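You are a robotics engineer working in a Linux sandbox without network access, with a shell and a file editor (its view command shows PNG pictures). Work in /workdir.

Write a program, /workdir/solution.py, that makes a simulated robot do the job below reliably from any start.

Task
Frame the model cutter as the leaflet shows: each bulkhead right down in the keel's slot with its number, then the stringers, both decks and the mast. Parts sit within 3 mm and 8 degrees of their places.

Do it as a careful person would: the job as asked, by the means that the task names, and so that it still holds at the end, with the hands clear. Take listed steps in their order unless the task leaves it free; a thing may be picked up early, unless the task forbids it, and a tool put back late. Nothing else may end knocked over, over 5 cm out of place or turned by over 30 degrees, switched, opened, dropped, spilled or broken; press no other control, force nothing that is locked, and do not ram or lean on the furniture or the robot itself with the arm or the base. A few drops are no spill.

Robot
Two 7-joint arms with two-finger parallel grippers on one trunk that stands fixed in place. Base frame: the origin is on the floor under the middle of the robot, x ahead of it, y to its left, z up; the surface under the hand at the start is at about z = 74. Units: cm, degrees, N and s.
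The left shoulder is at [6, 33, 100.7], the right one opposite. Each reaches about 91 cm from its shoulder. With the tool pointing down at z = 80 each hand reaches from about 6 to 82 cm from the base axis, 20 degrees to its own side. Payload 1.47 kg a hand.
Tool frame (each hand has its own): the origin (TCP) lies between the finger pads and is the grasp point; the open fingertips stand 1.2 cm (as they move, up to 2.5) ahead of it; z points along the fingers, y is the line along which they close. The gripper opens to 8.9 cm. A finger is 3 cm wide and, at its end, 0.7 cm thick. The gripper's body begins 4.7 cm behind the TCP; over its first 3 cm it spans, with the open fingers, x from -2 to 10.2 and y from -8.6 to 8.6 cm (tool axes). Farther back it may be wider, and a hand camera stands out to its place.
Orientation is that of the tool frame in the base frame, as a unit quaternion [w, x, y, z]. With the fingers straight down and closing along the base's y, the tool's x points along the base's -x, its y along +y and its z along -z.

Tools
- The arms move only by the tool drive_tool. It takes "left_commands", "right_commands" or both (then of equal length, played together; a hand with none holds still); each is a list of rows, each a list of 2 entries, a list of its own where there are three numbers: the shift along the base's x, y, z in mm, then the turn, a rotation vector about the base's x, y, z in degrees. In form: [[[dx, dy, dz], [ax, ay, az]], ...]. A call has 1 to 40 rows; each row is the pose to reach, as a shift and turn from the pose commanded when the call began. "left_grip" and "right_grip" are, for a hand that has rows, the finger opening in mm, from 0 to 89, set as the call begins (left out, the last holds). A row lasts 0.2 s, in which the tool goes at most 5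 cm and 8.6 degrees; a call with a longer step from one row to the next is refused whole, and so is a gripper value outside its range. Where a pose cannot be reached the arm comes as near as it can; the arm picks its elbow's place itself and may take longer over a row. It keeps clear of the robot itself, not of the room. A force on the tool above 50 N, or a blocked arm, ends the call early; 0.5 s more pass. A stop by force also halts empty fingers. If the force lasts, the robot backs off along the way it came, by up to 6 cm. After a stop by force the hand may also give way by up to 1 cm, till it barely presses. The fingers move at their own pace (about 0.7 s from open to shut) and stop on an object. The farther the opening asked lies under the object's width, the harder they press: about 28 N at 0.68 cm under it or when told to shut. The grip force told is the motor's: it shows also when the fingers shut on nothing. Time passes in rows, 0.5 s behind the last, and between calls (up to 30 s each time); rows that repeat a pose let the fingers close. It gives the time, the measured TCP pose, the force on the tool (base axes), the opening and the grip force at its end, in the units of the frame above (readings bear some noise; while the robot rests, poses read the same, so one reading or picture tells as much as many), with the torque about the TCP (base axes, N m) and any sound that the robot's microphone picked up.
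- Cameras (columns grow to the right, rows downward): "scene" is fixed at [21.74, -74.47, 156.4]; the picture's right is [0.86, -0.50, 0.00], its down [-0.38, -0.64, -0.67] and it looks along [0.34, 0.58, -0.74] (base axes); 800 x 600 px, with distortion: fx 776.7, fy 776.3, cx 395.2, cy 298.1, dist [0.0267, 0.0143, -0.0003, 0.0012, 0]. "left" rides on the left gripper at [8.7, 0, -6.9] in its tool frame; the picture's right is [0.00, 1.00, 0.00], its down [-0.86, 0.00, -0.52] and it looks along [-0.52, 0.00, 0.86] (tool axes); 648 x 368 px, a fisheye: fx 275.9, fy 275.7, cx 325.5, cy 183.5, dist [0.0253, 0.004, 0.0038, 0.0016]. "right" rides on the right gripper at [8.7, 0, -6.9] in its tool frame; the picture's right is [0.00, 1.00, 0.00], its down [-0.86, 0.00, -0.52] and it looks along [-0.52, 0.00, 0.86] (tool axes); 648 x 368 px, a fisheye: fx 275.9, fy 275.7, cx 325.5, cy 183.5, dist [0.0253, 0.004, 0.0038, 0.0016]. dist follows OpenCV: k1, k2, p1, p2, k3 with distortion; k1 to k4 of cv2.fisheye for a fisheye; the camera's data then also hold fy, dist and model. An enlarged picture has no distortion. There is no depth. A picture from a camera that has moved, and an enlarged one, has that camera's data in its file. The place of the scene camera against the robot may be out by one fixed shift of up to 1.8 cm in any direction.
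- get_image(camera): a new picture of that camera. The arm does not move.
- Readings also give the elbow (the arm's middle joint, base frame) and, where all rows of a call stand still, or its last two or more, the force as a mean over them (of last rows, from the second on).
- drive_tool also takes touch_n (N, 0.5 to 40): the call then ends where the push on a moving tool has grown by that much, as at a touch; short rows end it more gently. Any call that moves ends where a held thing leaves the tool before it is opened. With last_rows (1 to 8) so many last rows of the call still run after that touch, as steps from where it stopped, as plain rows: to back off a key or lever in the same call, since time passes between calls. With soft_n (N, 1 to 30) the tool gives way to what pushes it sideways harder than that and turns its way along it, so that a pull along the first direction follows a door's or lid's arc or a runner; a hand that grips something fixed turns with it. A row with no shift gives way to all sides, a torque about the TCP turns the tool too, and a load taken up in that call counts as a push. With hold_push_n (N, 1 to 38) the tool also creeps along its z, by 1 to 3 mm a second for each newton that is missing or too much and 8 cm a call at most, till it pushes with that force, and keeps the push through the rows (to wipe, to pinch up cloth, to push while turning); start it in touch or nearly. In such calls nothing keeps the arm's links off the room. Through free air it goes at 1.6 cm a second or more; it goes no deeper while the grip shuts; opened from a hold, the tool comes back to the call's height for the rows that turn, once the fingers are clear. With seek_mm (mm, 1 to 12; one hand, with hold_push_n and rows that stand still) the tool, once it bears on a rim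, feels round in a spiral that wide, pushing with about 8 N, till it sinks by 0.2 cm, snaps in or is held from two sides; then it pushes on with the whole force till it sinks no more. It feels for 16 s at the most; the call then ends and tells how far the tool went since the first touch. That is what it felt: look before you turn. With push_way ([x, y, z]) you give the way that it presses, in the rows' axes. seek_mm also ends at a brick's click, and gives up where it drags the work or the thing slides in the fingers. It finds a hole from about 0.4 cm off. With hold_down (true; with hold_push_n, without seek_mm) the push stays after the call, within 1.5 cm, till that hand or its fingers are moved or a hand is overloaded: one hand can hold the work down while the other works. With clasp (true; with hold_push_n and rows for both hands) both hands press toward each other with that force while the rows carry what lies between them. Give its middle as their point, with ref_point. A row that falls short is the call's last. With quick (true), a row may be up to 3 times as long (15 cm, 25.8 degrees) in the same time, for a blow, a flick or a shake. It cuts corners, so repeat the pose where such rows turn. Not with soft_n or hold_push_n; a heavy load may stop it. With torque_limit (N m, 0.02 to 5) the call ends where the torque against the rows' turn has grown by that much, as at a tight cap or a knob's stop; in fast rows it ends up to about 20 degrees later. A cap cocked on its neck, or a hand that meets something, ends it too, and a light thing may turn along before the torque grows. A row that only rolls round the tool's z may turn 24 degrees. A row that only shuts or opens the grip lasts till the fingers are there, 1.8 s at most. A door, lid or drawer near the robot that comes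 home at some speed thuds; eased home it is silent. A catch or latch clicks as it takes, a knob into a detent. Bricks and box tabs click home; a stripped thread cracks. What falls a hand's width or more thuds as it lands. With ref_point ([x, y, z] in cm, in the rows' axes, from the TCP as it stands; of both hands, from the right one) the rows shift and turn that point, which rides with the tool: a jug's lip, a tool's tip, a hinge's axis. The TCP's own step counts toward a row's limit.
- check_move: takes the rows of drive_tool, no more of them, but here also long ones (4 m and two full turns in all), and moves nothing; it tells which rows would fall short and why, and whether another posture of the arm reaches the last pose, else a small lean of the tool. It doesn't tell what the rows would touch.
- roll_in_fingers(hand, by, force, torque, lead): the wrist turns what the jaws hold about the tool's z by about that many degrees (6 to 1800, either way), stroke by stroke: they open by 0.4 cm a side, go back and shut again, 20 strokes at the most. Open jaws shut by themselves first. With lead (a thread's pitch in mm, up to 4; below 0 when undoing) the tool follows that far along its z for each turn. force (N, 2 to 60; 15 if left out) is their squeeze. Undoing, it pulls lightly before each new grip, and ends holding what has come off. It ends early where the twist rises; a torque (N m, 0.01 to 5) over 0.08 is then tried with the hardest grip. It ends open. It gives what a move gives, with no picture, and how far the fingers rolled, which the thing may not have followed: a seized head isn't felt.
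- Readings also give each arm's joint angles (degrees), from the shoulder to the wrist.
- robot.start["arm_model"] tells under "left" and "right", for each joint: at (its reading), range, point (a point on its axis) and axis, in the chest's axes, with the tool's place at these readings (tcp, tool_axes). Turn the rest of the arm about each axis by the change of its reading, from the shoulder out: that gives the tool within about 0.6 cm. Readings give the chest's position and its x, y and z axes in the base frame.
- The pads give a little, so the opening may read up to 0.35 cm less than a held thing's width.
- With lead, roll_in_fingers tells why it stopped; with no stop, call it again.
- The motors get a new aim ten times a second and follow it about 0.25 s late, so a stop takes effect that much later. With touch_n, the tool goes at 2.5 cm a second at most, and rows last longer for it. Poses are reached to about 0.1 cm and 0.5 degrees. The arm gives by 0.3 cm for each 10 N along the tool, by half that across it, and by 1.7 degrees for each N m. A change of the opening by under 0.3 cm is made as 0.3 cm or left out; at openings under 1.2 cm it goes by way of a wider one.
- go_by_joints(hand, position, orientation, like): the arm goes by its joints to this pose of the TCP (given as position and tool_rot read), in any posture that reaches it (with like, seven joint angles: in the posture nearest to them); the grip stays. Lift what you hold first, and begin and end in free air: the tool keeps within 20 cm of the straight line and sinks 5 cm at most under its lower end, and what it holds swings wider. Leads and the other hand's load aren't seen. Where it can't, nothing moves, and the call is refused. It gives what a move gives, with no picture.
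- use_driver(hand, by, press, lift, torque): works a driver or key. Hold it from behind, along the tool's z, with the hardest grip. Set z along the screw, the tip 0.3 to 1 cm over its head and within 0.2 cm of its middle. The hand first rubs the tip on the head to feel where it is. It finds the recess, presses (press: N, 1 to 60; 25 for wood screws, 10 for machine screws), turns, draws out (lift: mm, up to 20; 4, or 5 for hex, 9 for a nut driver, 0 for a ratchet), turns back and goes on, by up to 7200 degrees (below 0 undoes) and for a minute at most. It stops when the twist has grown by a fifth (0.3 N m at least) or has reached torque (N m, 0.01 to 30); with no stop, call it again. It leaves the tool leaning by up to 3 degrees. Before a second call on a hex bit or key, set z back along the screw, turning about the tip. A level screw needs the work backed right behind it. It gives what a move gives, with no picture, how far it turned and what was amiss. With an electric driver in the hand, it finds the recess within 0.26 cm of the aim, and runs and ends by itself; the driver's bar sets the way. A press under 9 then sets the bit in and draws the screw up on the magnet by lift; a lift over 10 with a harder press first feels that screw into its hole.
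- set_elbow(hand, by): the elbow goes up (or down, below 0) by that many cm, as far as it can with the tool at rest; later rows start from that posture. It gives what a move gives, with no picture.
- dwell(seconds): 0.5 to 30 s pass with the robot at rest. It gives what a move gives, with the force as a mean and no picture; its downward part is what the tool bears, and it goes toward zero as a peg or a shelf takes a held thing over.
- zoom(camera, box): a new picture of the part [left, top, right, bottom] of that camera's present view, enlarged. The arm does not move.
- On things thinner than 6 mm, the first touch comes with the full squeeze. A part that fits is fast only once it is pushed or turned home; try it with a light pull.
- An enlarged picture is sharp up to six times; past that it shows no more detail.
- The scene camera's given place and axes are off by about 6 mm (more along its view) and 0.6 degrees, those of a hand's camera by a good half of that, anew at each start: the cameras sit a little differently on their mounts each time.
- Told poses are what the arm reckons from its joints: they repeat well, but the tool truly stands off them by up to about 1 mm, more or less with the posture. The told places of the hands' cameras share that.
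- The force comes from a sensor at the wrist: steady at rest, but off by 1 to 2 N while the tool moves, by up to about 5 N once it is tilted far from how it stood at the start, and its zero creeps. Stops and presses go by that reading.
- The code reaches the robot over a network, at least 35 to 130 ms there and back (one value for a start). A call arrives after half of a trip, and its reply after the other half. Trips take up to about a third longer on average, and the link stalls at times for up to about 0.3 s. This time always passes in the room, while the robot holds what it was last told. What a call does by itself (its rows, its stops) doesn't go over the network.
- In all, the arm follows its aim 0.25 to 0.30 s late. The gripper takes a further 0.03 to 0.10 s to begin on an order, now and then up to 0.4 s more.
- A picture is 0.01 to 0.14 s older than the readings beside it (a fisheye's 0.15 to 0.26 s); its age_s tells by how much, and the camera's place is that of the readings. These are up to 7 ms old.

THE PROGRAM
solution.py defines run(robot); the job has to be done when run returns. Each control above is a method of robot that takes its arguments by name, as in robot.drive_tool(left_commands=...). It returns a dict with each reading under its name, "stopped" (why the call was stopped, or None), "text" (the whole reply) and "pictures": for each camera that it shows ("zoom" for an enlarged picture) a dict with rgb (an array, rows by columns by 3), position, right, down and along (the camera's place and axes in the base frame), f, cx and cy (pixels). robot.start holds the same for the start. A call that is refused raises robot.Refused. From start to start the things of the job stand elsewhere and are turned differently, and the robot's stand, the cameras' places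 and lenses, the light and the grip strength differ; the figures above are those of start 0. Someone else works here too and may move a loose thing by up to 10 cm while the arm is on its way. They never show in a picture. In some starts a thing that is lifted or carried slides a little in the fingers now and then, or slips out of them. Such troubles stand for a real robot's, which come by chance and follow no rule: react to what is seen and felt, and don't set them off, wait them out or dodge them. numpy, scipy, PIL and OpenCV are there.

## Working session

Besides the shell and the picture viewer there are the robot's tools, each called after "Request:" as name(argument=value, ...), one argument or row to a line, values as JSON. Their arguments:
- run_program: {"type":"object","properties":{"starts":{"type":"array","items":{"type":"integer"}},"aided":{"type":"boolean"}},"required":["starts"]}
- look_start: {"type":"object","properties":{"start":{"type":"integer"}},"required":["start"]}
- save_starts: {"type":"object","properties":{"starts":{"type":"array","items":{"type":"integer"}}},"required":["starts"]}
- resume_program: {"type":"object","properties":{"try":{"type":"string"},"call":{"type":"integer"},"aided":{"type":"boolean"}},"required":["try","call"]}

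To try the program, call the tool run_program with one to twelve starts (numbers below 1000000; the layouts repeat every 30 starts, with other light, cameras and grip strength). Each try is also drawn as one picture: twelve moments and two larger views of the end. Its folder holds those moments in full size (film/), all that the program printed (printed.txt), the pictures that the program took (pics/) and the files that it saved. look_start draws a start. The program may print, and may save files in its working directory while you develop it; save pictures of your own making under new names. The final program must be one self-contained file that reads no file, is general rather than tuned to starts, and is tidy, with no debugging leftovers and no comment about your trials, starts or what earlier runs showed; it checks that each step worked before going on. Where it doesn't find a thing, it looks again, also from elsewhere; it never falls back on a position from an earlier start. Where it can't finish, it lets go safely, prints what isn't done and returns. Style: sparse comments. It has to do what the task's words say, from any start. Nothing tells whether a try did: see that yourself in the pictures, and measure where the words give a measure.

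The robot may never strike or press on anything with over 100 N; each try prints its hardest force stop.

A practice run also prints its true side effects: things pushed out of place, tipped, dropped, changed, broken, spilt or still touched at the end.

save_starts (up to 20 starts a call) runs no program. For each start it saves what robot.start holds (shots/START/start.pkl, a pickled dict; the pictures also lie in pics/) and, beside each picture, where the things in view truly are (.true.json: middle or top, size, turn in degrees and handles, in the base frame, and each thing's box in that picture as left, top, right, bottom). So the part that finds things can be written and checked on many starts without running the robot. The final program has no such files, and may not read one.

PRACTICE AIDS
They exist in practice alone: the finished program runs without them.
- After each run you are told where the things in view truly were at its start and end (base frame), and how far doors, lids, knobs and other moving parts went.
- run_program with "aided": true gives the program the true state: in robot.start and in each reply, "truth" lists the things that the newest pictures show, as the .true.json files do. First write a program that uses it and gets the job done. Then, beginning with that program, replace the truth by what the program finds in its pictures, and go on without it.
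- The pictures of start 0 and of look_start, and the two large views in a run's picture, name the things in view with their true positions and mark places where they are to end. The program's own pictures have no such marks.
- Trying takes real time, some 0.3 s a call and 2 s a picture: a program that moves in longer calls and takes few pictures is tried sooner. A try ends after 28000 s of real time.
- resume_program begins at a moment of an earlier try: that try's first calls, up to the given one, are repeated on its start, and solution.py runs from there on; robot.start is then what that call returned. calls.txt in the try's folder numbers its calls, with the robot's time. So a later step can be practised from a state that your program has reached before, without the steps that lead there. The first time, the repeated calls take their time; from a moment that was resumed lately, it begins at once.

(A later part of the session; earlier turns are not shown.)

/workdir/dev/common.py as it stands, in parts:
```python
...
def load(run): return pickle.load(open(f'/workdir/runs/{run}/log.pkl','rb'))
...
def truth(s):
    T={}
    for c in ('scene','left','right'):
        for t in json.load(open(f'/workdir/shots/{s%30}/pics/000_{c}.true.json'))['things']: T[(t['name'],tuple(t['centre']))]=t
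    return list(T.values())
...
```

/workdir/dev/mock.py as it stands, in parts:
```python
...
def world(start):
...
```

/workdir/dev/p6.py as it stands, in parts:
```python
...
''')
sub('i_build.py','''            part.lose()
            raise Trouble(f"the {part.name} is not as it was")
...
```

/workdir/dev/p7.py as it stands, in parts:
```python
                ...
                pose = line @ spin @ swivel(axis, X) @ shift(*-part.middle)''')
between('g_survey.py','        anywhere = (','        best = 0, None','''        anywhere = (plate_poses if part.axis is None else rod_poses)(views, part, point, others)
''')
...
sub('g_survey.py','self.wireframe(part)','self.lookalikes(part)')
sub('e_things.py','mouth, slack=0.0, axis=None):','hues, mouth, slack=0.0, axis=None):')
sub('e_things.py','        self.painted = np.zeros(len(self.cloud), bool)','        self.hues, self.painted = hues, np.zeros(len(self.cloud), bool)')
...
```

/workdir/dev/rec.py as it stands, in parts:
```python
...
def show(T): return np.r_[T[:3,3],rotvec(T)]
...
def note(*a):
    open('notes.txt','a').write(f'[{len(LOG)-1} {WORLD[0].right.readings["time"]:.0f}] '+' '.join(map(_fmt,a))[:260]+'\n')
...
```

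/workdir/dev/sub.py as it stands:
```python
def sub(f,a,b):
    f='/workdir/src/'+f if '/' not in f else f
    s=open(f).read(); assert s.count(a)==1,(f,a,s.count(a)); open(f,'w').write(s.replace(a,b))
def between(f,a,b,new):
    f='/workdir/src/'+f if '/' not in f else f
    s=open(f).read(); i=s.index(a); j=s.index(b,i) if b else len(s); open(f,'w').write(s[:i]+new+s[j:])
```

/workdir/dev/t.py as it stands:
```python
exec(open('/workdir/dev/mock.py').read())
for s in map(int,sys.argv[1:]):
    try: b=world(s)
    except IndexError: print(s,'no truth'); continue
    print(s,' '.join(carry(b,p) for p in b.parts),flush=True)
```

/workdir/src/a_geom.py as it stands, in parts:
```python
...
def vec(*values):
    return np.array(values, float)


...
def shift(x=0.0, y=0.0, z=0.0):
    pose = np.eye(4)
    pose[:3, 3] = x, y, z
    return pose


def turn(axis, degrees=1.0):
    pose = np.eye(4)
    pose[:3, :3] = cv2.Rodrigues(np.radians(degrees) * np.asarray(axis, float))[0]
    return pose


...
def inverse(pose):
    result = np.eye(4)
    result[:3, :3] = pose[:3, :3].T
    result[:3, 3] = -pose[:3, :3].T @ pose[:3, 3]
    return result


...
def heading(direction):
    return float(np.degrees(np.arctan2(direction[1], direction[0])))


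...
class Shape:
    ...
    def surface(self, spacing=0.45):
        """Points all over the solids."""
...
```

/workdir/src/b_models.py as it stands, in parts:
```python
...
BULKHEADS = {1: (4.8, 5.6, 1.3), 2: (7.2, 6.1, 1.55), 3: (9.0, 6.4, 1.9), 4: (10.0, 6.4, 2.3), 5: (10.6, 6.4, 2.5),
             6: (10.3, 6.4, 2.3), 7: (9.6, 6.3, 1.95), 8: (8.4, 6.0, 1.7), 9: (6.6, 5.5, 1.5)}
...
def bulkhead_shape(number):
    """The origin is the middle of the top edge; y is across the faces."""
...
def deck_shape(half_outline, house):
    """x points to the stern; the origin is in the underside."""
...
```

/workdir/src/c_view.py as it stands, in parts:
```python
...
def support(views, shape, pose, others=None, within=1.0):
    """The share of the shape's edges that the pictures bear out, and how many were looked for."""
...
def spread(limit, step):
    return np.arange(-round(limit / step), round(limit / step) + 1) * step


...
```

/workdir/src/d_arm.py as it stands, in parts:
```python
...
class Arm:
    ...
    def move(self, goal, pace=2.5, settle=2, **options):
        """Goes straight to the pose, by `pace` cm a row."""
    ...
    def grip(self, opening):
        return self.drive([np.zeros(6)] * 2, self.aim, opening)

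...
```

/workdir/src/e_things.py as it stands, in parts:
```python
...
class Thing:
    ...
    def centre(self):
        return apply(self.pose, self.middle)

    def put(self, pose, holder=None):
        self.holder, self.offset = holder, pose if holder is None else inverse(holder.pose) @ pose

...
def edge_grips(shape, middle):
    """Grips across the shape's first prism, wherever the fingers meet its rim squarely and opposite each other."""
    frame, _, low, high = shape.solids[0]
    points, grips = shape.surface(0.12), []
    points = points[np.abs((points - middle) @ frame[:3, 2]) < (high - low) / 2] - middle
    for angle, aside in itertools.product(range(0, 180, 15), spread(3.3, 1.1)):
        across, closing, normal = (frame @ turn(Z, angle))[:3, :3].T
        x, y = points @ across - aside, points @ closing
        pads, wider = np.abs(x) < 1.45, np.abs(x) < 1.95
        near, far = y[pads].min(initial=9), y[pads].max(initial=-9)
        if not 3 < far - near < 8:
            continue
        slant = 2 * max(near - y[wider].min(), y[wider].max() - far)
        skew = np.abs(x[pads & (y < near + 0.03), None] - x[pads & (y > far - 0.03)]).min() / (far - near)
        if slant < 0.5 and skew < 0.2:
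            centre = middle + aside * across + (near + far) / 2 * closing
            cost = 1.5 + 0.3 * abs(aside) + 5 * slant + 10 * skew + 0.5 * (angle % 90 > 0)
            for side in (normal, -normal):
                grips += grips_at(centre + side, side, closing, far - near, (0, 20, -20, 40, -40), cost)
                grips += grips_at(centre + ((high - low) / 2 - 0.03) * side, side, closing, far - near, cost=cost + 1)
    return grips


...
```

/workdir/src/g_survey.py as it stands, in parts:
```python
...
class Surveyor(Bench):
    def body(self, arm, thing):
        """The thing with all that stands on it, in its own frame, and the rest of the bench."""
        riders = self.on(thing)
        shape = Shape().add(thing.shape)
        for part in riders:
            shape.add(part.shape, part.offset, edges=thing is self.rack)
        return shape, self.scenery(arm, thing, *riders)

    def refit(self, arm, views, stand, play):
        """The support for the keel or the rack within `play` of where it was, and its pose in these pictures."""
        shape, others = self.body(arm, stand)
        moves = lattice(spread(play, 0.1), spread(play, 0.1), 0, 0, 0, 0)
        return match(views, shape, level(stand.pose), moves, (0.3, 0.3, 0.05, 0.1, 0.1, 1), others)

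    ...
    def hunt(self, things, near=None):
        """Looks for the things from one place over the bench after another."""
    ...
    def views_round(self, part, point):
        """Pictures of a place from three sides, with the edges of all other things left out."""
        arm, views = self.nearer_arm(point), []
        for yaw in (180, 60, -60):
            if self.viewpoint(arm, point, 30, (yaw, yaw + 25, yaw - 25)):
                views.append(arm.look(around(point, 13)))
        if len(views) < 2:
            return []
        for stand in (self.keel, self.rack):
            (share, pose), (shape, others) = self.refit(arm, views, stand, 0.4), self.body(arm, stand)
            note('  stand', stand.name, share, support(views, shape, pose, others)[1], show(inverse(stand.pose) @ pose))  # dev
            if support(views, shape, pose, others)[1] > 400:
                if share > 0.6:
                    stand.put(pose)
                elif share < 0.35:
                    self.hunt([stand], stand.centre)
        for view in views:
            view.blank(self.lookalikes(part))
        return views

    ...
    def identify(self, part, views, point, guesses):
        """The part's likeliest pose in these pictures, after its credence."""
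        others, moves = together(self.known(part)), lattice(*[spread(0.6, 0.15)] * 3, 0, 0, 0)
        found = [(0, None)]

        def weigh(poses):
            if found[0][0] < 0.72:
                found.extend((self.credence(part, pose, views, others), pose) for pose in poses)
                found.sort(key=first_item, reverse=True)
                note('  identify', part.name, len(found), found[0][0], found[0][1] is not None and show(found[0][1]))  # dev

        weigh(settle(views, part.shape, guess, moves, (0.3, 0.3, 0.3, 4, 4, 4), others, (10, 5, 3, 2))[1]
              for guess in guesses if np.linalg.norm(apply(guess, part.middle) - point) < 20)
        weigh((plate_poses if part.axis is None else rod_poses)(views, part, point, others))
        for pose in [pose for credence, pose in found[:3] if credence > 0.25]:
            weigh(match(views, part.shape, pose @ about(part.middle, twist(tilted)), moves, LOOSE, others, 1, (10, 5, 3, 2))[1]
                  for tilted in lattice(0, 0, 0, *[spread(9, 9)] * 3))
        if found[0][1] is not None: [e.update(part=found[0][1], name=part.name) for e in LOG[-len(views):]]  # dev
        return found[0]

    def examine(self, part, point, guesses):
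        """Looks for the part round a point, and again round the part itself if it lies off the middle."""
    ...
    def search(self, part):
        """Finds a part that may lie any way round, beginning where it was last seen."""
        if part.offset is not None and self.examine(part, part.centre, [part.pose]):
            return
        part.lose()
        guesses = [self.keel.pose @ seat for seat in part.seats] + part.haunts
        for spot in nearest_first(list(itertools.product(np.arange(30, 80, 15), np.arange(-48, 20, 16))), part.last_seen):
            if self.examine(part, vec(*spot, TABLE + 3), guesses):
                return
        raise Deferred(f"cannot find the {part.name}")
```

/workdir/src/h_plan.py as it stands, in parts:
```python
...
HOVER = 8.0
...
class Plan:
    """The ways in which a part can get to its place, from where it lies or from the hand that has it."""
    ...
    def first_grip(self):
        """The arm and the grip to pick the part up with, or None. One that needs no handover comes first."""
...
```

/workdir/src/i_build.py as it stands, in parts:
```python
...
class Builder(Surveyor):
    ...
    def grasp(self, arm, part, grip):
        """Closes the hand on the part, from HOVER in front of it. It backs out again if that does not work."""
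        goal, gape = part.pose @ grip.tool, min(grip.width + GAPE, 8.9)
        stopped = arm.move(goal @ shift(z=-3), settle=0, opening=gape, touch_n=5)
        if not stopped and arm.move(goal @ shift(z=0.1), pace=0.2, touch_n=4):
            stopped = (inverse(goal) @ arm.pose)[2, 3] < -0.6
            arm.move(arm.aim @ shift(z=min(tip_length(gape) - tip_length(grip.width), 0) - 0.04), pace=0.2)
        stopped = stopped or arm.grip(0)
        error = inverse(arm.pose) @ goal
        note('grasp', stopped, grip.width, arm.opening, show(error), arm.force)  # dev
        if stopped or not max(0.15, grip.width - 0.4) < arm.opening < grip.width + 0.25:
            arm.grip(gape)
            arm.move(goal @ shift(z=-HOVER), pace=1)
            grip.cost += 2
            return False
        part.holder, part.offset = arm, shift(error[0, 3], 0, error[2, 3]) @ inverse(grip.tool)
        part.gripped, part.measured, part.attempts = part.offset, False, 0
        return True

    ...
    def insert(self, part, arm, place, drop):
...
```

```bash
cd /workdir; cat dev/common.py | head -30; cat > /tmp/eg.py <<'E'
exec(open('/workdir/dev/common.py').read())
def lst(shape,middle):
    frame, _, low, high = shape.solids[0]
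    points = shape.surface(0.12)
    points = points[np.abs((points - middle) @ frame[:3, 2]) < (high - low) / 2] - middle
    out=[]
    for angle, aside in itertools.product(range(0, 180, 15), spread(3.3, 1.1)):
        across, closing, normal = (frame @ turn(Z, angle))[:3, :3].T
        x, y = points @ across - aside, points @ closing
        pads, wider = np.abs(x) < 1.45, np.abs(x) < 1.95
        near, far = y[pads].min(initial=9), y[pads].max(initial=-9)
        if not 3 < far - near < 8: continue
        slant = 2 * max(near - y[wider].min(), y[wider].max() - far)
        skew = np.abs(x[pads & (y < near + 0.03), None] - x[pads & (y > far - 0.03)]).min() / (far - near)
        if slant < 0.5 and skew < 0.2 and angle<=90: out.append(f'a{angle} {aside:.1f} w{far-near:.1f} sl{slant:.2f} sk{skew:.2f}')
    return out
for n in BULKHEADS: print(n,lst(bulkhead_shape(n),vec(0,0,-2.7)))
print(lst(deck_shape([(-3.7, 0.8), (-1.1, 2.5), (3.7, 3.8)], 1.75),0.15*Z))
print(lst(deck_shape([(-3.5, 4.4), (1.3, 3.4), (3.5, 2.6)], -1.55),0.15*Z))
E
python3 /tmp/eg.py; sed -n 70,200p runs/023_start9/notes.txt | grep -v "held\|  keel\|push\|press\|SEATED" | cut -c1-170 | head -50
```

```text
import pickle,sys,os,time,glob
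for f in sorted(glob.glob('/workdir/src/[a-z]_*.py')): exec(compile(open(f).read(),f,'exec'))
np.set_printoptions(precision=3,suppress=True,linewidth=170)
def load(run): return pickle.load(open(f'/workdir/runs/{run}/log.pkl','rb'))
def draw(view,shape,pose,others=None,s=1.5,im=None,crop=None):
    if im is None: im=cv2.resize((255*(view.rgb/255)**.7).astype(np.uint8),None,fx=s,fy=s,interpolation=cv2.INTER_CUBIC)
    e,uv,n=view.trace(shape,pose,others); off,w=view.snap(uv,n,2)
    for p,o,ww in zip(uv,off,w):
        c=(0,255,0) if abs(o)<1 and ww>.3 else (255,0,0)
        cv2.circle(im,tuple((((p+.5)*s-.5)*16).astype(int)),12,c,-1,cv2.LINE_AA,4)
    return im
def grid(ims,cols,f='/workdir/dev/m.png',maxw=2000):
    h=max(i.shape[0] for i in ims);w=max(i.shape[1] for i in ims);rows=-(-len(ims)//cols)
    W=np.zeros((h*rows,w*cols,3),np.uint8)
    for k,i in enumerate(ims): W[k//cols*h:k//cols*h+i.shape[0],k%cols*w:k%cols*w+i.shape[1]]=i
    if W.shape[1]>maxw: W=cv2.resize(W,None,fx=maxw/W.shape[1],fy=maxw/W.shape[1],interpolation=cv2.INTER_AREA)
    cv2.imwrite(f,W[...,::-1])
def ortho(view,frame,ra,rb,s=60):
    ga=np.arange(ra[0],ra[1],1/s); gb=np.arange(rb[1],rb[0],-1/s)
    P=np.stack(np.broadcast_arrays(ga[None],gb[:,None],0.),-1)
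    uv=view.project(apply(frame,P)).astype(np.float32)
    return cv2.remap(view.rgb,uv,None,cv2.INTER_CUBIC),view.covers(uv,1)
def ruled(im,ra,rb,s,step=1.):
    im=(255*(np.clip(im,0,255)/255.)**.7).astype(np.uint8); ov=im.copy()
    for x in np.arange(np.ceil(ra[0]),ra[1],step):
        a=int(round((x-ra[0])*s)); cv2.line(ov,(a,0),(a,im.shape[0]),(0,255,255),1)
        for i in (im,ov): cv2.putText(i,f'{x:g}',(a+2,12),0,.4,(255,255,0))
    for y in np.arange(np.ceil(rb[0]),rb[1],step):
        a=int(round((rb[1]-y)*s)); cv2.line(ov,(0,a),(im.shape[1],a),(0,255,255),1)
        for i in (im,ov): cv2.putText(i,f'{y:g}',(2,a-2),0,.4,(255,255,0))
1 ['a0 -2.2 w5.6 sl0.00 sk0.01', 'a0 -1.1 w5.6 sl0.00 sk0.00', 'a0 0.0 w5.6 sl0.00 sk0.00', 'a0 1.1 w5.6 sl0.00 sk0.00', 'a0 2.2 w5.6 sl0.00 sk0.01', 'a15 -2.2 w5.9 sl0.48 sk0.06', 'a15 1.1 w5.9 sl0.30 sk0.03', 'a30 -2.2 w6.3 sl0.21 sk0.00', 'a30 -1.1 w6.4 sl0.00 sk0.00', 'a30 0.0 w6.4 sl0.00 sk0.00', 'a45 1.1 w5.8 sl0.46 sk0.08', 'a60 2.2 w5.1 sl0.30 sk0.06', 'a75 0.0 w4.6 sl0.44 sk0.01', 'a75 1.1 w4.8 sl0.00 sk0.12', 'a75 2.2 w4.8 sl0.01 sk0.10', 'a75 3.3 w4.8 sl0.06 sk0.01', 'a90 -2.2 w3.3 sl0.25 sk0.00', 'a90 -1.1 w3.9 sl0.20 sk0.00', 'a90 0.0 w4.4 sl0.16 sk0.00', 'a90 1.1 w4.8 sl0.05 sk0.00', 'a90 2.2 w4.8 sl0.00 sk0.00', 'a90 3.3 w4.8 sl0.00 sk0.00']
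2 ['a0 -2.2 w6.5 sl0.00 sk0.00', 'a0 -1.1 w6.5 sl0.00 sk0.00', 'a0 0.0 w6.5 sl0.00 sk0.00', 'a0 1.1 w6.5 sl0.00 sk0.00', 'a0 2.2 w6.5 sl0.00 sk0.00', 'a15 -3.3 w6.4 sl0.50 sk0.14', 'a15 0.0 w6.7 sl0.13 sk0.01', 'a15 1.1 w6.7 sl0.00 sk0.01', 'a30 -3.3 w6.7 sl0.39 sk0.03', 'a30 -2.2 w7.5 sl0.04 sk0.10', 'a30 -1.1 w7.5 sl0.00 sk0.11', 'a30 0.0 w7.3 sl0.48 sk0.06', 'a30 2.2 w6.0 sl0.45 sk0.00', 'a45 -2.2 w7.4 sl0.33 sk0.01', 'a45 -1.1 w7.6 sl0.00 sk0.01', 'a45 0.0 w7.6 sl0.00 sk0.01', 'a60 -1.1 w7.2 sl0.37 sk0.05', 'a60 0.0 w7.4 sl0.00 sk0.08', 'a60 1.1 w7.3 sl0.03 sk0.04', 'a75 0.0 w7.0 sl0.22 sk0.01', 'a75 1.1 w7.1 sl0.00 sk0.00', 'a75 2.2 w7.1 sl0.00 sk0.00', 'a90 -2.2 w5.5 sl0.41 sk0.00', 'a90 -1.1 w6.3 sl0.32 sk0.00', 'a90 0.0 w6.8 sl0.18 sk0.00', 'a90 1.1 w7.2 sl0.04 sk0.00', 'a90 2.2 w7.2 sl0.00 sk0.00', 'a90 3.3 w7.2 sl0.00 sk0.00']
3 ['a0 -3.3 w6.1 sl0.48 sk0.00', 'a0 -2.2 w6.4 sl0.00 sk0.00', 'a0 -1.1 w6.4 sl0.00 sk0.00', 'a0 0.0 w6.4 sl0.00 sk0.00', 'a0 1.1 w6.4 sl0.00 sk0.00', 'a0 2.2 w6.4 sl0.00 sk0.00', 'a0 3.3 w6.1 sl0.48 sk0.00', 'a15 1.1 w6.7 sl0.25 sk0.07', 'a15 2.2 w6.3 sl0.25 sk0.01', 'a30 1.1 w7.1 sl0.36 sk0.01', 'a90 -2.2 w7.6 sl0.38 sk0.00']
4 ['a0 -3.3 w6.3 sl0.17 sk0.01', 'a0 -2.2 w6.4 sl0.00 sk0.00', 'a0 -1.1 w6.4 sl0.00 sk0.00', 'a0 0.0 w6.4 sl0.00 sk0.00', 'a0 1.1 w6.4 sl0.00 sk0.00', 'a0 2.2 w6.4 sl0.00 sk0.00', 'a0 3.3 w6.3 sl0.17 sk0.01', 'a15 1.1 w6.8 sl0.25 sk0.15', 'a15 2.2 w6.5 sl0.25 sk0.01', 'a15 3.3 w6.0 sl0.25 sk0.00', 'a30 1.1 w7.4 sl0.36 sk0.11']
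5 ['a0 -3.3 w6.3 sl0.09 sk0.01', 'a0 -2.2 w6.4 sl0.00 sk0.00', 'a0 -1.1 w6.4 sl0.00 sk0.00', 'a0 0.0 w6.4 sl0.00 sk0.00', 'a0 1.1 w6.4 sl0.00 sk0.00', 'a0 2.2 w6.4 sl0.00 sk0.00', 'a0 3.3 w6.3 sl0.09 sk0.01', 'a15 1.1 w6.9 sl0.25 sk0.17', 'a15 2.2 w6.6 sl0.25 sk0.02', 'a15 3.3 w6.2 sl0.25 sk0.00', 'a30 1.1 w7.6 sl0.36 sk0.13']
6 ['a0 -3.3 w6.3 sl0.10 sk0.00', 'a0 -2.2 w6.4 sl0.00 sk0.00', 'a0 -1.1 w6.4 sl0.00 sk0.00', 'a0 0.0 w6.4 sl0.00 sk0.00', 'a0 1.1 w6.4 sl0.00 sk0.00', 'a0 2.2 w6.4 sl0.00 sk0.00', 'a0 3.3 w6.3 sl0.10 sk0.00', 'a15 1.1 w6.8 sl0.25 sk0.15', 'a15 2.2 w6.5 sl0.25 sk0.01', 'a15 3.3 w6.1 sl0.25 sk0.00', 'a30 1.1 w7.4 sl0.36 sk0.11']
7 ['a0 -3.3 w6.0 sl0.35 sk0.00', 'a0 -2.2 w6.3 sl0.00 sk0.00', 'a0 -1.1 w6.3 sl0.00 sk0.00', 'a0 0.0 w6.3 sl0.00 sk0.00', 'a0 1.1 w6.3 sl0.00 sk0.00', 'a0 2.2 w6.3 sl0.00 sk0.00', 'a0 3.3 w6.0 sl0.35 sk0.00', 'a15 1.1 w6.6 sl0.25 sk0.10', 'a15 2.2 w6.3 sl0.25 sk0.01', 'a15 3.3 w5.6 sl0.49 sk0.00', 'a30 1.1 w7.1 sl0.36 sk0.05']
8 ['a0 -2.2 w6.4 sl0.00 sk0.00', 'a0 -1.1 w6.4 sl0.00 sk0.00', 'a0 0.0 w6.4 sl0.00 sk0.00', 'a0 1.1 w6.4 sl0.00 sk0.00', 'a0 2.2 w6.4 sl0.00 sk0.00', 'a15 0.0 w6.6 sl0.14 sk0.00', 'a15 1.1 w6.6 sl0.00 sk0.00', 'a15 2.2 w6.3 sl0.29 sk0.00', 'a30 -3.3 w7.1 sl0.00 sk0.04', 'a30 -2.2 w7.7 sl0.16 sk0.18', 'a30 1.1 w6.7 sl0.47 sk0.01', 'a30 2.2 w6.3 sl0.31 sk0.00', 'a75 -1.1 w7.7 sl0.47 sk0.00', 'a90 -2.2 w6.6 sl0.47 sk0.00', 'a90 -1.1 w7.5 sl0.29 sk0.00']
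9 ['a0 -2.2 w5.5 sl0.00 sk0.00', 'a0 -1.1 w5.5 sl0.00 sk0.00', 'a0 0.0 w5.5 sl0.00 sk0.00', 'a0 1.1 w5.5 sl0.00 sk0.00', 'a0 2.2 w5.5 sl0.00 sk0.00', 'a15 1.1 w5.8 sl0.24 sk0.05', 'a30 -2.2 w6.8 sl0.14 sk0.11', 'a30 -1.1 w6.8 sl0.00 sk0.12', 'a30 0.0 w6.8 sl0.12 sk0.10', 'a45 -1.1 w6.9 sl0.00 sk0.00', 'a45 0.0 w6.9 sl0.00 sk0.00', 'a45 1.1 w6.8 sl0.17 sk0.00', 'a60 0.0 w6.7 sl0.00 sk0.08', 'a60 1.1 w6.7 sl0.01 sk0.06', 'a60 2.2 w6.4 sl0.41 sk0.00', 'a75 -1.1 w5.8 sl0.41 sk0.00', 'a75 0.0 w6.4 sl0.30 sk0.00', 'a75 1.1 w6.5 sl0.00 sk0.01', 'a75 2.2 w6.5 sl0.00 sk0.01', 'a90 -2.2 w4.7 sl0.34 sk0.00', 'a90 -1.1 w5.6 sl0.33 sk0.00', 'a90 0.0 w6.2 sl0.19 sk0.00', 'a90 1.1 w6.6 sl0.04 sk0.00', 'a90 2.2 w6.6 sl0.00 sk0.00', 'a90 3.3 w6.6 sl0.00 sk0.00']
['a0 -2.2 w5.2 sl0.25 sk0.00', 'a0 -1.1 w5.7 sl0.31 sk0.00', 'a0 0.0 w6.4 sl0.25 sk0.00', 'a0 1.1 w6.9 sl0.31 sk0.00', 'a0 2.2 w7.5 sl0.06 sk0.00', 'a0 3.3 w7.6 sl0.00 sk0.00', 'a15 1.1 w7.3 sl0.12 sk0.01', 'a15 2.2 w7.3 sl0.00 sk0.01', 'a15 3.3 w7.3 sl0.00 sk0.01', 'a30 0.0 w7.9 sl0.00 sk0.13', 'a30 1.1 w7.9 sl0.00 sk0.13', 'a30 2.2 w7.7 sl0.24 sk0.07', 'a75 0.0 w8.0 sl0.31 sk0.13', 'a75 1.1 w7.7 sl0.25 sk0.00', 'a90 -2.2 w7.4 sl0.00 sk0.00', 'a90 -1.1 w7.4 sl0.00 sk0.00', 'a90 0.0 w7.4 sl0.00 sk0.00', 'a90 1.1 w7.4 sl0.00 sk0.00', 'a90 2.2 w7.4 sl0.00 sk0.00']
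['a0 0.0 w7.9 sl0.20 sk0.00', 'a0 1.1 w7.5 sl0.20 sk0.00', 'a0 2.2 w7.0 sl0.20 sk0.00', 'a0 3.3 w6.3 sl0.40 sk0.00', 'a15 1.1 w7.8 sl0.43 sk0.03', 'a75 -2.2 w7.5 sl0.25 sk0.11', 'a75 3.3 w7.6 sl0.31 sk0.19', 'a90 -3.3 w7.0 sl0.00 sk0.00', 'a90 -2.2 w7.0 sl0.00 sk0.00', 'a90 -1.1 w7.0 sl0.00 sk0.00', 'a90 0.0 w7.0 sl0.00 sk0.00', 'a90 1.1 w7.0 sl0.00 sk0.00', 'a90 2.2 w7.0 sl0.00 sk0.00', 'a90 3.3 w7.0 sl0.00 sk0.00']
[28 637]   dragged [0.03 3.48 0.19 -0.24 -0.08 -0.1] [-0.1 -0.2 0.3]
[31 659]   stand keel 0.96 1691 [0 0 0.02 -0.02 -0.04 0.02]
[31 659]   stand rack 0.90 2218 [0.01 -0 0.01 -0.04 0.01 0.02]
[31 659]   identify bulkhead 3 2 0.19 [44.57 0.42 81.48 10.45 9.56 89.16]
[31 659]   identify bulkhead 3 38 0.85 [36.95 0.44 76.53 -69.43 -69.27 68.92]
[31 659] PICK bulkhead 3 right 5.07 7.60 [-0 -1.45 -4.9 -69.28 69.28 69.28] 0.00
[32 687] locate bulkhead 3 0.82 [-0.04 -0.01 -0.02 0.08 -0.03 -0.06]
[32 696] grasp None 7.60 4.91 [-0.29 0.2 0.57 -0.06 -0.77 -0.12] [1 0.5 10.1]
[35 716]   stand keel 0.97 1115 [0.02 0.01 0 -0 0.01 -0.01]
[35 716]   stand rack 0.52 2104 [-0.03 0.07 0.02 0.01 -0.03 0.94]
[35 716]   identify bulkhead 3 2 0 False
[35 716]   identify bulkhead 3 38 0.86 [35.24 1.25 76.09 -75.16 -76.43 65.39]
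[35 716] TROUBLE the bulkhead 3 was not as it had been
[35 716] PICK bulkhead 3 right 4.73 7.60 [-0 -1.09 -5.47 -54.34 54.34 77.6] 11.22
[36 742] locate bulkhead 3 0.64 [-0.03 -0 0.01 -0.04 -0.03 0.01]
[36 752] grasp None 7.60 6.32 [-0.07 0.04 0.18 -0.19 -0.27 0.16] [1.5 -0.2 4.1]
[39 772]   stand keel 0.98 908 [0.01 -0.02 -0.02 0.01 -0.01 -0.02]
[39 772]   stand rack 0.20 2020 [0.34 -0.31 0.04 0.01 -0.06 0.02]
[40 778]  spot rack 0.7343816 0.91 [38.6 -9.59 74.03 0.15 -0.08 -87.24]
[40 778]  spot rack 0.71988815 0.66 [38.99 -17.94 73.98 0.03 0.03 -87.26]
[40 778]  spot rack 0.5506858 0.26 [46.37 19.26 74.08 0.13 0.01 -0.36]
[40 778]  spot rack 0.49000815 0.13 [40.56 31.03 74.02 0.02 -0.03 -90.78]
[40 778]  spot rack 0.41990516 0.24 [46.46 19.17 74.19 0.13 0.01 -0.05]
[40 778]   identify bulkhead 3 2 0.34 [34.57 1.24 75.53 -77.92 -81.53 64.19]
[40 778]   identify bulkhead 3 38 0.88 [34.19 1.2 75.01 -87.58 -92.29 54.65]
[40 778] TROUBLE the bulkhead 3 was not as it had been
[40 778] PICK bulkhead 3 right 4.73 7.60 [-0 -1.09 -5.47 -54.34 -54.34 -77.6] 8.45
[41 805] locate bulkhead 3 0.90 [-0.02 -0.01 -0.03 0.02 -0.06 -0.03]
[41 814] grasp None 7.60 0.00 [-0.01 0.02 0 -0.18 -0.04 -0.09] [-0.4 -0.8 3.3]
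[44 838]   stand keel 0.99 785 [-0 -0.02 0.01 -0.01 -0 0]
[44 838]   stand rack 0.35 2362 [-0.09 -0.45 -0.04 -0.02 0.02 0.31]
[45 843]  spot rack 0.87398785 0.55 [36.82 -9.49 74.03 -0.4 0.17 -88.19]
[45 843]  spot rack 0.7505656 0.47 [36.99 -12.39 73.95 0.02 0.03 -88.71]
[45 843]  spot rack 0.55604184 0.21 [46.31 19.58 74.11 0.12 0.02 -0.1]
[45 843]  spot rack 0.51782507 0.14 [40.16 32.14 73.96 -0 0.01 -87.02]
[45 843]  spot rack 0.4242444 0.25 [46.28 19.12 74.09 0.11 -0.01 -0.36]
[45 843]   identify bulkhead 3 2 0.15 [34.02 1.05 74.94 -83.58 -94.13 55.75]
[45 843]   identify bulkhead 3 38 0.83 [32.01 1.41 74.99 -87.67 -92.91 54.73]
[45 843] TROUBLE the bulkhead 3 was not as it had been
[45 843] PICK bulkhead 7 right 0.00 0.50 [0 0 -0.89 180 -0 -0] 4.45
[46 865] locate bulkhead 7 0.32 [-0.13 0.02 0 -0.01 0.01 -0.01]
[49 882]   stand keel 0.94 1781 [-0.03 0 -0 0.02 0.04 0.01]
[49 882]   stand rack 0.76 2201 [0.08 -0.46 -0.04 -0.01 0.08 1.19]
[49 882]   identify bulkhead 7 2 0 False
[49 882]   identify bulkhead 7 38 0.86 [40.49 2.5 81.09 0.38 0.22 93.05]
[52 914]   stand keel 0.96 1222 [0.02 0 0.01 0.02 -0.04 -0.02]
[52 914]   stand rack 0.90 2323 [0.03 -0.01 -0.01 -0.01 -0.02 0.15]
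[52 914]   identify bulkhead 7 2 0.92 [40.46 2.48 81.08 0.1 -0.07 93.08]
[52 914] TROUBLE the bulkhead 7 was not as it had been
[52 914] PICK bulkhead 7 right 0.00 0.50 [0 0 -0.89 0 -180 0] 0.00
```

```bash
cd /workdir; cat dev/sub.py; cat > /tmp/ed.py <<'E'
import sys; sys.path.insert(0,'/workdir/dev')
from sub import *
sub('e_things.py','if slant < 0.5 and skew < 0.2:','if slant < 0.27 and skew < 0.14:')
between('i_build.py','        stopped = stopped or arm.grip(0)\n','        part.holder, part.offset = arm,','''        for opening in [grip.width - 0.7] * (grip.width > 2) + [0]:
            stopped = stopped or arm.grip(opening) or not max(0.15, grip.width - 0.4) < arm.opening < grip.width + 0.25
        error = inverse(arm.pose) @ goal
        note('grasp', stopped, grip.width, arm.opening, show(error), arm.force)  # dev
        if stopped:
            arm.grip(gape)
            arm.move(goal @ shift(z=-HOVER), pace=1)
            for other in part.grips:
                other.cost += 2 * (other is grip or (grip.width > 2 and abs(other.width - grip.width) < 0.1))
            return False
''')
E
python3 /tmp/ed.py; sed -n 20,42p src/i_build.py; cat dev/mkres.py
```

```text
def sub(f,a,b):
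    f='/workdir/src/'+f if '/' not in f else f
    s=open(f).read(); assert s.count(a)==1,(f,a,s.count(a)); open(f,'w').write(s.replace(a,b))
def between(f,a,b,new):
    f='/workdir/src/'+f if '/' not in f else f
    s=open(f).read(); i=s.index(a); j=s.index(b,i) if b else len(s); open(f,'w').write(s[:i]+new+s[j:])
        if share > 0.5:
            part.put(frame @ offset, part.holder)
        return share > 0.5

    def grasp(self, arm, part, grip):
        """Closes the hand on the part, from HOVER in front of it. It backs out again if that does not work."""
        goal, gape = part.pose @ grip.tool, min(grip.width + GAPE, 8.9)
        stopped = arm.move(goal @ shift(z=-3), settle=0, opening=gape, touch_n=5)
        if not stopped and arm.move(goal @ shift(z=0.1), pace=0.2, touch_n=4):
            stopped = (inverse(goal) @ arm.pose)[2, 3] < -0.6
            arm.move(arm.aim @ shift(z=min(tip_length(gape) - tip_length(grip.width), 0) - 0.04), pace=0.2)
        for opening in [grip.width - 0.7] * (grip.width > 2) + [0]:
            stopped = stopped or arm.grip(opening) or not max(0.15, grip.width - 0.4) < arm.opening < grip.width + 0.25
        error = inverse(arm.pose) @ goal
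        note('grasp', stopped, grip.width, arm.opening, show(error), arm.force)  # dev
        if stopped:
            arm.grip(gape)
            arm.move(goal @ shift(z=-HOVER), pace=1)
            for other in part.grips:
                other.cost += 2 * (other is grip or (grip.width > 2 and abs(other.width - grip.width) < 0.1))
            return False
        part.holder, part.offset = arm, shift(error[0, 3], 0, error[2, 3]) @ inverse(grip.tool)
        part.gripped, part.measured, part.attempts = part.offset, False, 0
# usage: mkres.py run:idx:"job expr" ...   builds solution.py for resume_program and prints the calls
import sys,pickle,base64,zlib,glob,numpy as np
S={}
for a in sys.argv[1:]:
    run,idx,job=a.split(':',2); L=pickle.load(open(f'/workdir/runs/{run}/log.pkl','rb')); e=L[int(idx)]
    st=pickle.load(open(f'/workdir/runs/{run}/start.pkl','rb')) if glob.glob(f'/workdir/runs/{run}/start.pkl') else None
    if st is None:
        n=int(run.split('start')[1]); st=pickle.load(open(f'/workdir/shots/{n}/start.pkl','rb'))
    st={k:v for k,v in st.items() if k not in('text','truth')}
    st['pictures']={k:{**p,'rgb':np.zeros_like(p['rgb'])} for k,p in st['pictures'].items() if k!='scene'}
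    mounts={x['hand']:x['mount'] for x in L[:int(idx)+1]}
    first=next(x for x in L if len(x['world'])==16)
    S[round(e['time'],1)]=(st,mounts,first['world'],e['world'],job)
    calls=[l.split() for l in open(f'/workdir/runs/{run}/calls.txt')]
    print(run,min(calls,key=lambda c:(abs(float(c[1])-e['time']),c[3] not in('zoom','get_image'))),e['time'])
src=''.join(open(f).read() for f in sorted(glob.glob('/workdir/src/*.py')))+open('/workdir/dev/rec.py').read()
src+=f'''
import base64,zlib
STATES=_pk.loads(zlib.decompress(base64.b64decode({base64.b64encode(zlib.compress(pickle.dumps(S,4)))!r})))
def run(robot):
    st,mounts,first,world,job=STATES[min(STATES,key=lambda t:abs(t-robot.start['time']))]
    class R:
        start=st
        def __getattr__(s,k): return getattr(robot,k)
    def go(b):
        b.right.readings.update(robot.start); hold=dict(keel=b.keel,rack=b.rack,left=b.left,right=b.right)
        for a in b.arms: a.aim=a.pose; a.mount[:]=mounts[a.side]
        for W in (first,world):
            for t in [b.keel,b.rack]+b.parts:
                if t.name in W: t.put(W[t.name][0],hold.get(W[t.name][1]))
                else: t.lose()
            b.widen_ground()
        exec(job)
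    dev_run(R(),go)
'''
open('/workdir/solution.py','w').write(src)
```

```bash
cd /workdir; cat > /tmp/ed.py <<'E'
import sys; sys.path.insert(0,'/workdir/dev')
from sub import *
between('g_survey.py','''        for stand in (self.keel, self.rack):
''','''        for view in views:
            view.blank''','''        for stand in (self.keel, self.rack):
            (share, pose), (shape, others) = self.refit(arm, views, stand, 0.4), self.body(arm, stand)
            note('  stand', stand.name, share, support(views, shape, pose, others)[1], show(inverse(stand.pose) @ pose))  # dev
            if support(views, shape, pose, others)[1] > 400:
                if share < 0.5:
                    self.hunt([stand], stand.centre)
                    share, pose = self.refit(arm, views, stand, 0.8)
                if share > 0.6:
                    stand.put(pose)
''')
sub('g_survey.py','''        found = [(0, None)]

''','''        found, guesses = [(0, None)], guesses if part.offset is None else guesses + [part.pose]

''')
sub('g_survey.py','self.examine(part, part.centre, [part.pose])','self.examine(part, part.centre, [])')
E
python3 /tmp/ed.py; (timeout 550 python3 dev/t.py $(seq 0 14) > /tmp/t0.txt 2>&1 &  timeout 550 python3 dev/t.py $(seq 15 29) > /tmp/t1.txt 2>&1; wait); cat /tmp/t0.txt /tmp/t1.txt | cut -c1-260
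```

```text
0 r0.0/0 r0.0/0 r0.0/0 r1.5/0 r1.5/0 r0.0/0 r0.0/0 r0.0/0 r0.0/0 r0.7/0 r2.0/0 r0.0/0 r0.0/0 r0.0/0
1 r0.0/0 r0.0/0 r0.0/0 r1.5/0 r1.5/0 r0.0/0 r0.0/0 r0.0/0 r0.0/0 l2.0/0 r0.7/0 r0.0/0 r0.5/0 r0.0/0
2 r0.0/0 r0.0/0 r0.0/0 r1.5/0 r1.5/0 r0.0/0 r0.0/0 r0.0/15 r0.0/0 l0.7/0 r0.7/0 r0.0/0 r0.8/24 r0.0/0
3 r0.0/0 r0.0/0 r0.0/0 r1.5/0 r1.5/0 r0.0/0 r0.0/0 r0.0/0 r0.0/0 r2.4/12 r0.7/0 r0.0/0 r0.0/0 r0.0/0
4 r0.0/0 r0.0/0 r0.0/0 r1.5/0 r1.5/0 r0.0/0 r0.0/0 r0.0/0 r0.0/0 l0.7/0 r0.7/0 r0.0/0 r0.0/0 r0.0/0
5 r0.0/0 r0.0/0 r0.0/0 r1.5/0 r1.5/0 r0.0/0 r0.0/0 r0.0/0 r0.0/0 l0.7/0 r2.0/0 r0.0/0 r0.0/0 r0.0/0
6 r0.0/0 r0.0/0 r0.0/0 r1.5/0 r1.5/0 r0.0/0 r0.0/0 r0.0/0 r0.0/0 r0.7/0 r0.7/0 r0.0/0 r0.0/0 r0.0/0
7 r0.0/0 r0.0/0 r0.0/0 r1.5/0 r1.6/0 r0.0/0 r0.0/0 r0.0/0 r0.0/0 r0.7/0 r0.7/0 r0.0/0 r0.5/0 r0.0/0
8 r0.0/0 r0.0/0 r0.0/0 r1.5/0 r1.5/0 r0.0/0 r0.0/0 r0.0/15 r0.0/0 r0.7/0 r0.7/0 r0.0/0 r0.0/0 r0.0/0
9 r0.0/0 r0.0/0 r0.0/0 r1.5/0 r1.5/0 r0.0/0 r0.0/0 r0.0/0 r0.0/0 l0.7/0 r0.7/0 r0.0/0 r3.8/0 r0.0/0
10 r0.0/0 r0.0/0 r0.0/0 r1.5/0 r1.5/0 r0.0/0 r0.0/0 r0.0/0 r0.0/0 l0.7/0 r0.7/0 l0.0/0 r0.0/0 r0.0/0
11 r0.0/0 r0.0/0 r0.0/0 r1.5/0 r1.5/0 r0.0/0 r0.0/0 r0.0/0 r0.0/0 r0.7/0 r2.0/0 r0.0/0 r0.0/0 r0.0/0
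12 r0.0/0 r0.0/0 r0.0/0 r1.5/0 r1.5/0 r0.0/0 r0.0/0 r0.0/0 r0.0/0 r2.0/0 r0.7/0 l0.0/0 r4.1/0 r0.0/0
13 r0.0/0 r0.0/0 r0.0/0 r1.5/0 r1.5/0 r0.0/0 r0.0/0 r0.0/0 r0.0/0 l0.7/0 r0.7/0 r0.0/0 r0.0/0 r0.0/0
14 l0.0/0 l0.0/0 r0.0/0 r1.5/0 r1.5/0 r0.0/0 r0.0/0 r0.0/0 r0.0/0 l1.1/12 r2.0/0 l0.0/0 r0.0/0 r0.4/12
Traceback (most recent call last):
  File "/workdir/dev/t.py", line 5, in <module>
    print(s,' '.join(carry(b,p) for p in b.parts),flush=True)
            ~~~~~~~~^^^^^^^^^^^^^^^^^^^^^^^^^^^^^
  File "/workdir/dev/t.py", line 5, in <genexpr>
    print(s,' '.join(carry(b,p) for p in b.parts),flush=True)
                     ~~~~~^^^^^
  File "<string>", line 49, in carry
  File "/workdir/src/i_build.py", line 262, in advance
    return self.make_room(part)
           ~~~~~~~~~~~~~~^^^^^^
  File "/workdir/src/i_build.py", line 227, in make_room
    self.search(other)
    ~~~~~~~~~~~^^^^^^^
  File "/workdir/src/g_survey.py", line 239, in search
    if part.offset is not None and self.examine(part, part.centre, []):
                                   ~~~~~~~~~~~~^^^^^^^^^^^^^^^^^^^^^^^
  File "/workdir/src/g_survey.py", line 220, in examine
    views = self.views_round(part, point)
  File "/workdir/src/g_survey.py", line 159, in views_round
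    (share, pose), (shape, others) = self.refit(arm, views, stand, 0.4), self.body(arm, stand)
                                     ~~~~~~~~~~^^^^^^^^^^^^^^^^^^^^^^^^
  File "/workdir/src/g_survey.py", line 36, in refit
    return match(views, shape, level(stand.pose), moves, (0.3, 0.3, 0.05, 0.1, 0.1, 1), others)
  File "/workdir/src/c_view.py", line 202, in match
    guesses = nearby(views, shape, pose, moves, others, count)
  File "/workdir/src/c_view.py", line 186, in nearby
    edges, _, normal = view.trace(shape, pose, others)
                       ^^^^^^^^^^
AttributeError: 'NoneType' object has no attribute 'trace'
```

```bash
cd /workdir; cat > /tmp/f.py <<'E'
exec(open('/workdir/dev/mock.py').read())
for s in range(30):
    try: b=world(s)
    except IndexError: print(s,'no truth'); continue
    T=truth(s); real=any('aft deck' in t['name'] for t in T)
    p=b.decks[1]; g=b.ground.min((0,1))
    w=Plan(b,p).first_grip()
    F=b.fenced; b.fenced=lambda *a:9
    w2=Plan(b,p).first_grip()
    f=lambda w: w and (round(w[1].cost,1),round(w[1].width,1),round(heading((p.pose@w[1].tool)[:3,0])))
    print(s,real,p.centre[:2].round(1),round(heading(p.pose[:3,0])),'ground min',g.round(1),'keel',b.keel.pose[:2,3].round(1),f(w),f(w2))
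E
python3 /tmp/f.py; grep -l "aft deck" shots/*/*.true.json | wc -l; python3 - <<'E'
import json,glob
for s in (0,9,12,15,21):
    for f in glob.glob(f'/workdir/shots/{s}/**/*.true.json',recursive=True):
        if 'scene' in f:
            d=json.load(open(f))
            print(s,[ (t['name'][:25],t.get('centre'),t.get('size')) for t in (d if isinstance(d,list) else d['things']) if not any(k in t['name'] for k in ('bulkhead','stringer','mast','keel'))])
E
```

```text
0 True [ 42.2 -39.5] -123 ground min [ 29.1 -43.9] keel [56.5 -9.3] (0.0, 2.8, -123) (0.0, 2.8, -123)
1 True [ 39.4 -42.8] -6 ground min [ 35.1 -49.2] keel [ 62.5 -15.5] (0.5, 3.7, 84) (0.5, 3.7, 84)
2 True [ 28.4 -44.2] 122 ground min [ 22.5 -49.5] keel [ 53.2 -13.7] (0.8, 2.8, -58) (0.0, 2.8, -58)
3 True [ 40.5 -46.1] 176 ground min [ 33.4 -52.9] keel [ 63.9 -22.2] (0.0, 2.8, -4) (0.0, 2.8, -4)
4 True [ 36.2 -45.4] 126 ground min [ 27.9 -50.8] keel [ 57.  -16.6] (0.0, 2.8, -54) (0.0, 2.8, -54)
5 True [ 37.3 -35.8] -59 ground min [ 27.3 -42.9] keel [ 56.  -10.9] (0.0, 2.8, -59) (0.0, 2.8, -59)
6 True [ 44.5 -42.9] -109 ground min [ 34.4 -50.8] keel [ 61.8 -15.8] (0.0, 2.8, -109) (0.0, 2.8, -109)
7 True [ 37.6 -52.3] -82 ground min [ 31.7 -56.1] keel [ 57.8 -21.6] (0.5, 3.7, 8) (0.5, 3.7, 8)
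8 True [ 35.2 -40.8] -89 ground min [ 23.9 -48.4] keel [ 50.7 -16.5] (0.0, 2.8, -89) (0.0, 2.8, -89)
9 True [ 36.7 -39.7] -146 ground min [ 32.3 -43.8] keel [ 57.6 -12.7] (1.3, 3.7, -56) (0.0, 2.8, -146)
10 True [ 39.4 -39.5] 112 ground min [ 27.7 -44.4] keel [56.9 -9.9] (0.0, 2.8, -68) (0.0, 2.8, -68)
11 True [ 40.4 -38.6] 99 ground min [ 31.7 -42.7] keel [ 61.8 -12.2] (0.0, 2.8, -81) (0.0, 2.8, -81)
12 True [ 31.7 -48.1] 107 ground min [ 28.1 -52.7] keel [ 58.7 -18.6] None (0.0, 2.8, 107)
13 True [ 31.5 -38.2] -76 ground min [ 26.4 -43.3] keel [57.7 -8.3] (0.0, 2.8, 104) (0.0, 2.8, 104)
14 True [ 42.2 -40. ] -105 ground min [ 38.6 -44.1] keel [69.3 -9.2] (0.0, 2.8, 75) (0.0, 2.8, 75)
15 True [ 34.5 -42.8] 3 ground min [ 29.4 -47.4] keel [ 57.2 -12.2] None (0.0, 2.8, -177)
16 True [ 27.  -41.2] -97 ground min [ 22.4 -45. ] keel [ 51.6 -16.7] None (0.8, 2.8, -97)
17 True [ 38.2 -39.4] 0 ground min [ 33.6 -43.8] keel [ 61.9 -11.6] (0.4, 2.8, 0) (0.0, 2.8, 0)
18 True [ 43.8 -36.2] -89 ground min [ 38.7 -43.9] keel [ 70.  -10.8] (np.float64(3.2), np.float64(7.0), 1) (0.0, 2.8, -89)
19 True [ 48.4 -38.3] 169 ground min [ 35.2 -43.3] keel [62.4 -9.3] (0.0, 2.8, -11) (0.0, 2.8, -11)
20 True [ 35.7 -42.9] -86 ground min [ 28.6 -49.8] keel [ 58.5 -14.3] (0.5, 3.7, 4) (0.5, 3.7, 4)
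21 True [ 28.1 -44.5] -113 ground min [ 23.  -49.7] keel [ 50.  -15.9] (0.9, 3.7, -23) (0.4, 2.8, 67)
22 True [ 39.6 -44.7] -161 ground min [ 35.4 -50. ] keel [ 66.3 -21.4] (0.5, 3.7, 109) (0.0, 2.8, -161)
23 True [ 33.1 -43. ] 105 ground min [ 25.2 -47.5] keel [ 52.  -13.2] (0.8, 2.8, -75) (0.0, 2.8, -75)
24 True [ 45.9 -38.7] 28 ground min [ 40.7 -44.2] keel [ 66.6 -12.2] (0.9, 3.7, 118) (0.0, 2.8, -152)
25 True [ 33.4 -38.3] 105 ground min [ 29.8 -47.5] keel [ 59.2 -10.8] (0.0, 2.8, 105) (0.0, 2.8, 105)
26 True [ 28.5 -40.5] 123 ground min [ 24.4 -48.3] keel [ 54.5 -16.5] (1.3, 3.7, -147) (0.4, 2.8, -57)
27 True [ 38.3 -38. ] -157 ground min [ 26.5 -45.8] keel [ 56.9 -13.6] (0.0, 2.8, -157) (0.0, 2.8, -157)
28 True [ 38.4 -39.5] -115 ground min [ 33.  -43.8] keel [ 60.4 -14.6] (0.9, 3.7, -25) (0.0, 2.8, -115)
29 True [ 33.2 -39.4] 92 ground min [ 28.9 -45.7] keel [57.6 -9. ] (0.0, 2.8, 92) (0.0, 2.8, 92)
0
0 [('pointed fore deck', [33.3, 14.0, 74.9], [7.4, 7.6, 1.8]), ('blunt aft deck', [42.2, -39.5, 74.9], [7.0, 8.8, 1.8])]
9 [('pointed fore deck', [37.1, 14.9, 74.9], [7.4, 7.6, 1.8]), ('blunt aft deck', [36.7, -39.7, 74.9], [7.0, 8.8, 1.8])]
12 [('pointed fore deck', [36.0, 10.6, 74.9], [7.4, 7.6, 1.8]), ('blunt aft deck', [31.7, -48.1, 74.9], [7.0, 8.8, 1.8])]
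15 [('pointed fore deck', [38.2, 11.6, 74.9], [7.4, 7.6, 1.8]), ('blunt aft deck', [34.5, -42.8, 74.9], [7.0, 8.8, 1.8])]
21 [('pointed fore deck', [28.6, 15.4, 74.9], [7.4, 7.6, 1.8]), ('blunt aft deck', [28.1, -44.5, 74.9], [7.0, 8.8, 1.8])]grep: shots/*/*.true.json: No such file or directory
```

```bash
cd /workdir; ls shots/12 shots/12/pics; python3 - <<'E'
import cv2,numpy as np,glob
ims=[cv2.imread(glob.glob(f'/workdir/shots/{s}/pics/*right*.png')[0]) for s in (12,15,16,3,9,4)]
cv2.imwrite('/workdir/dev/m.png',np.vstack([np.hstack(ims[k:k+2]) for k in (0,2,4)]))
E
grep -n "short\|stop" runs/021_start*/notes.txt | cut -c1-250 | head; ls runs/021_start3 runs/021_start3/film | head -40
```

```text
shots/12:
pics
start.pkl

shots/12/pics:
000_left.json
000_left.png
000_left.true.json
000_right.json
000_right.png
000_right.true.json
000_scene.json
000_scene.png
000_scene.true.json
runs/021_start1/notes.txt:237:[113 1302] short None [0.5 0.91 -0.46 -0.1 0.23 0.1] [58.2 32.3 3.2 71.3 -27 54.6 -112]
runs/021_start1/notes.txt:260:[125 1414] short stopped in row 4 (right hand): the force on the tool passed its limit at 50 N (the readings are from after the stop); the commanded pose is now the measured one [5.28 0.72 -4.59 -1.34 -5.05 -0.93] [-43.1
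runs/021_start1/notes.txt:263:[125 1418] short stopped in row 5 (right hand): the force on the tool passed its limit at 50 N (the readings are from after the stop); the commanded pose is now the measured one [5.16 0.77 -4.5 -1.66 -5.53 -1.02] [-41.3 
runs/021_start1/notes.txt:266:[125 1421] short stopped in row 5 (right hand): the force on the tool passed its limit at 50 N (the readings are from after the stop); the commanded pose is now the measured one [3.92 0.42 -3.32 -0.59 -6.01 -0.65] [-42.3
runs/021_start12/notes.txt:169:[82 822] short None [1.24 0.51 -0.42 -0.17 0.16 -0.06] [56.8 39.8 2.7 59 -13.3 62.4 -147.9]
runs/021_start12/notes.txt:220:[108 1097] short None [0.83 -0.74 -0.29 0.07 -0.01 -0.01] [40.7 -10 0.7 119 -17.6 55.7 -129.8]
runs/021_start12/notes.txt:242:[119 1239] short None [1.73 3.38 -4.81 -0.16 0.01 0.04] [64.3 28.3 2.6 71.7 -27.7 61.6 -103.3]
runs/021_start12/notes.txt:268:[135 1385] short stopped (right hand): the force on the tool passed its limit at 78 N (the readings are from after the stop); the commanded pose is now the measured one [-6.4 -5.83 -0.47 0.94 0.82 -71.07] [-49.5 -18.5 -
runs/021_start12/notes.txt:269:[135 1386] short stopped (right hand): the force on the tool passed its limit at 59 N (the readings are from after the stop); the commanded pose is now the measured one [-2.05 -4.7 -0.86 0.72 1.6 -26.76] [-52.2 -16.8 0.
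runs/021_start12/notes.txt:270:[135 1388] short stopped (right hand): the force on the tool passed its limit at 65 N (the readings are from after the stop); the commanded pose is now the measured one [-3.1 -2.59 -0.55 0.29 0.21 -16.08] [-60.7 -24.3 1
runs/021_start3:
calls.txt
film
film.png
log.pkl
notes.txt
pics
printed.txt
solution.py

runs/021_start3/film:
00_0s.png
01_47s.png
02_95s.png
03_137s.png
04_202s.png
05_320s.png
06_442s.png
07_694s.png
08_822s.png
09_967s.png
10_1193s.png
11_1390s.png
```

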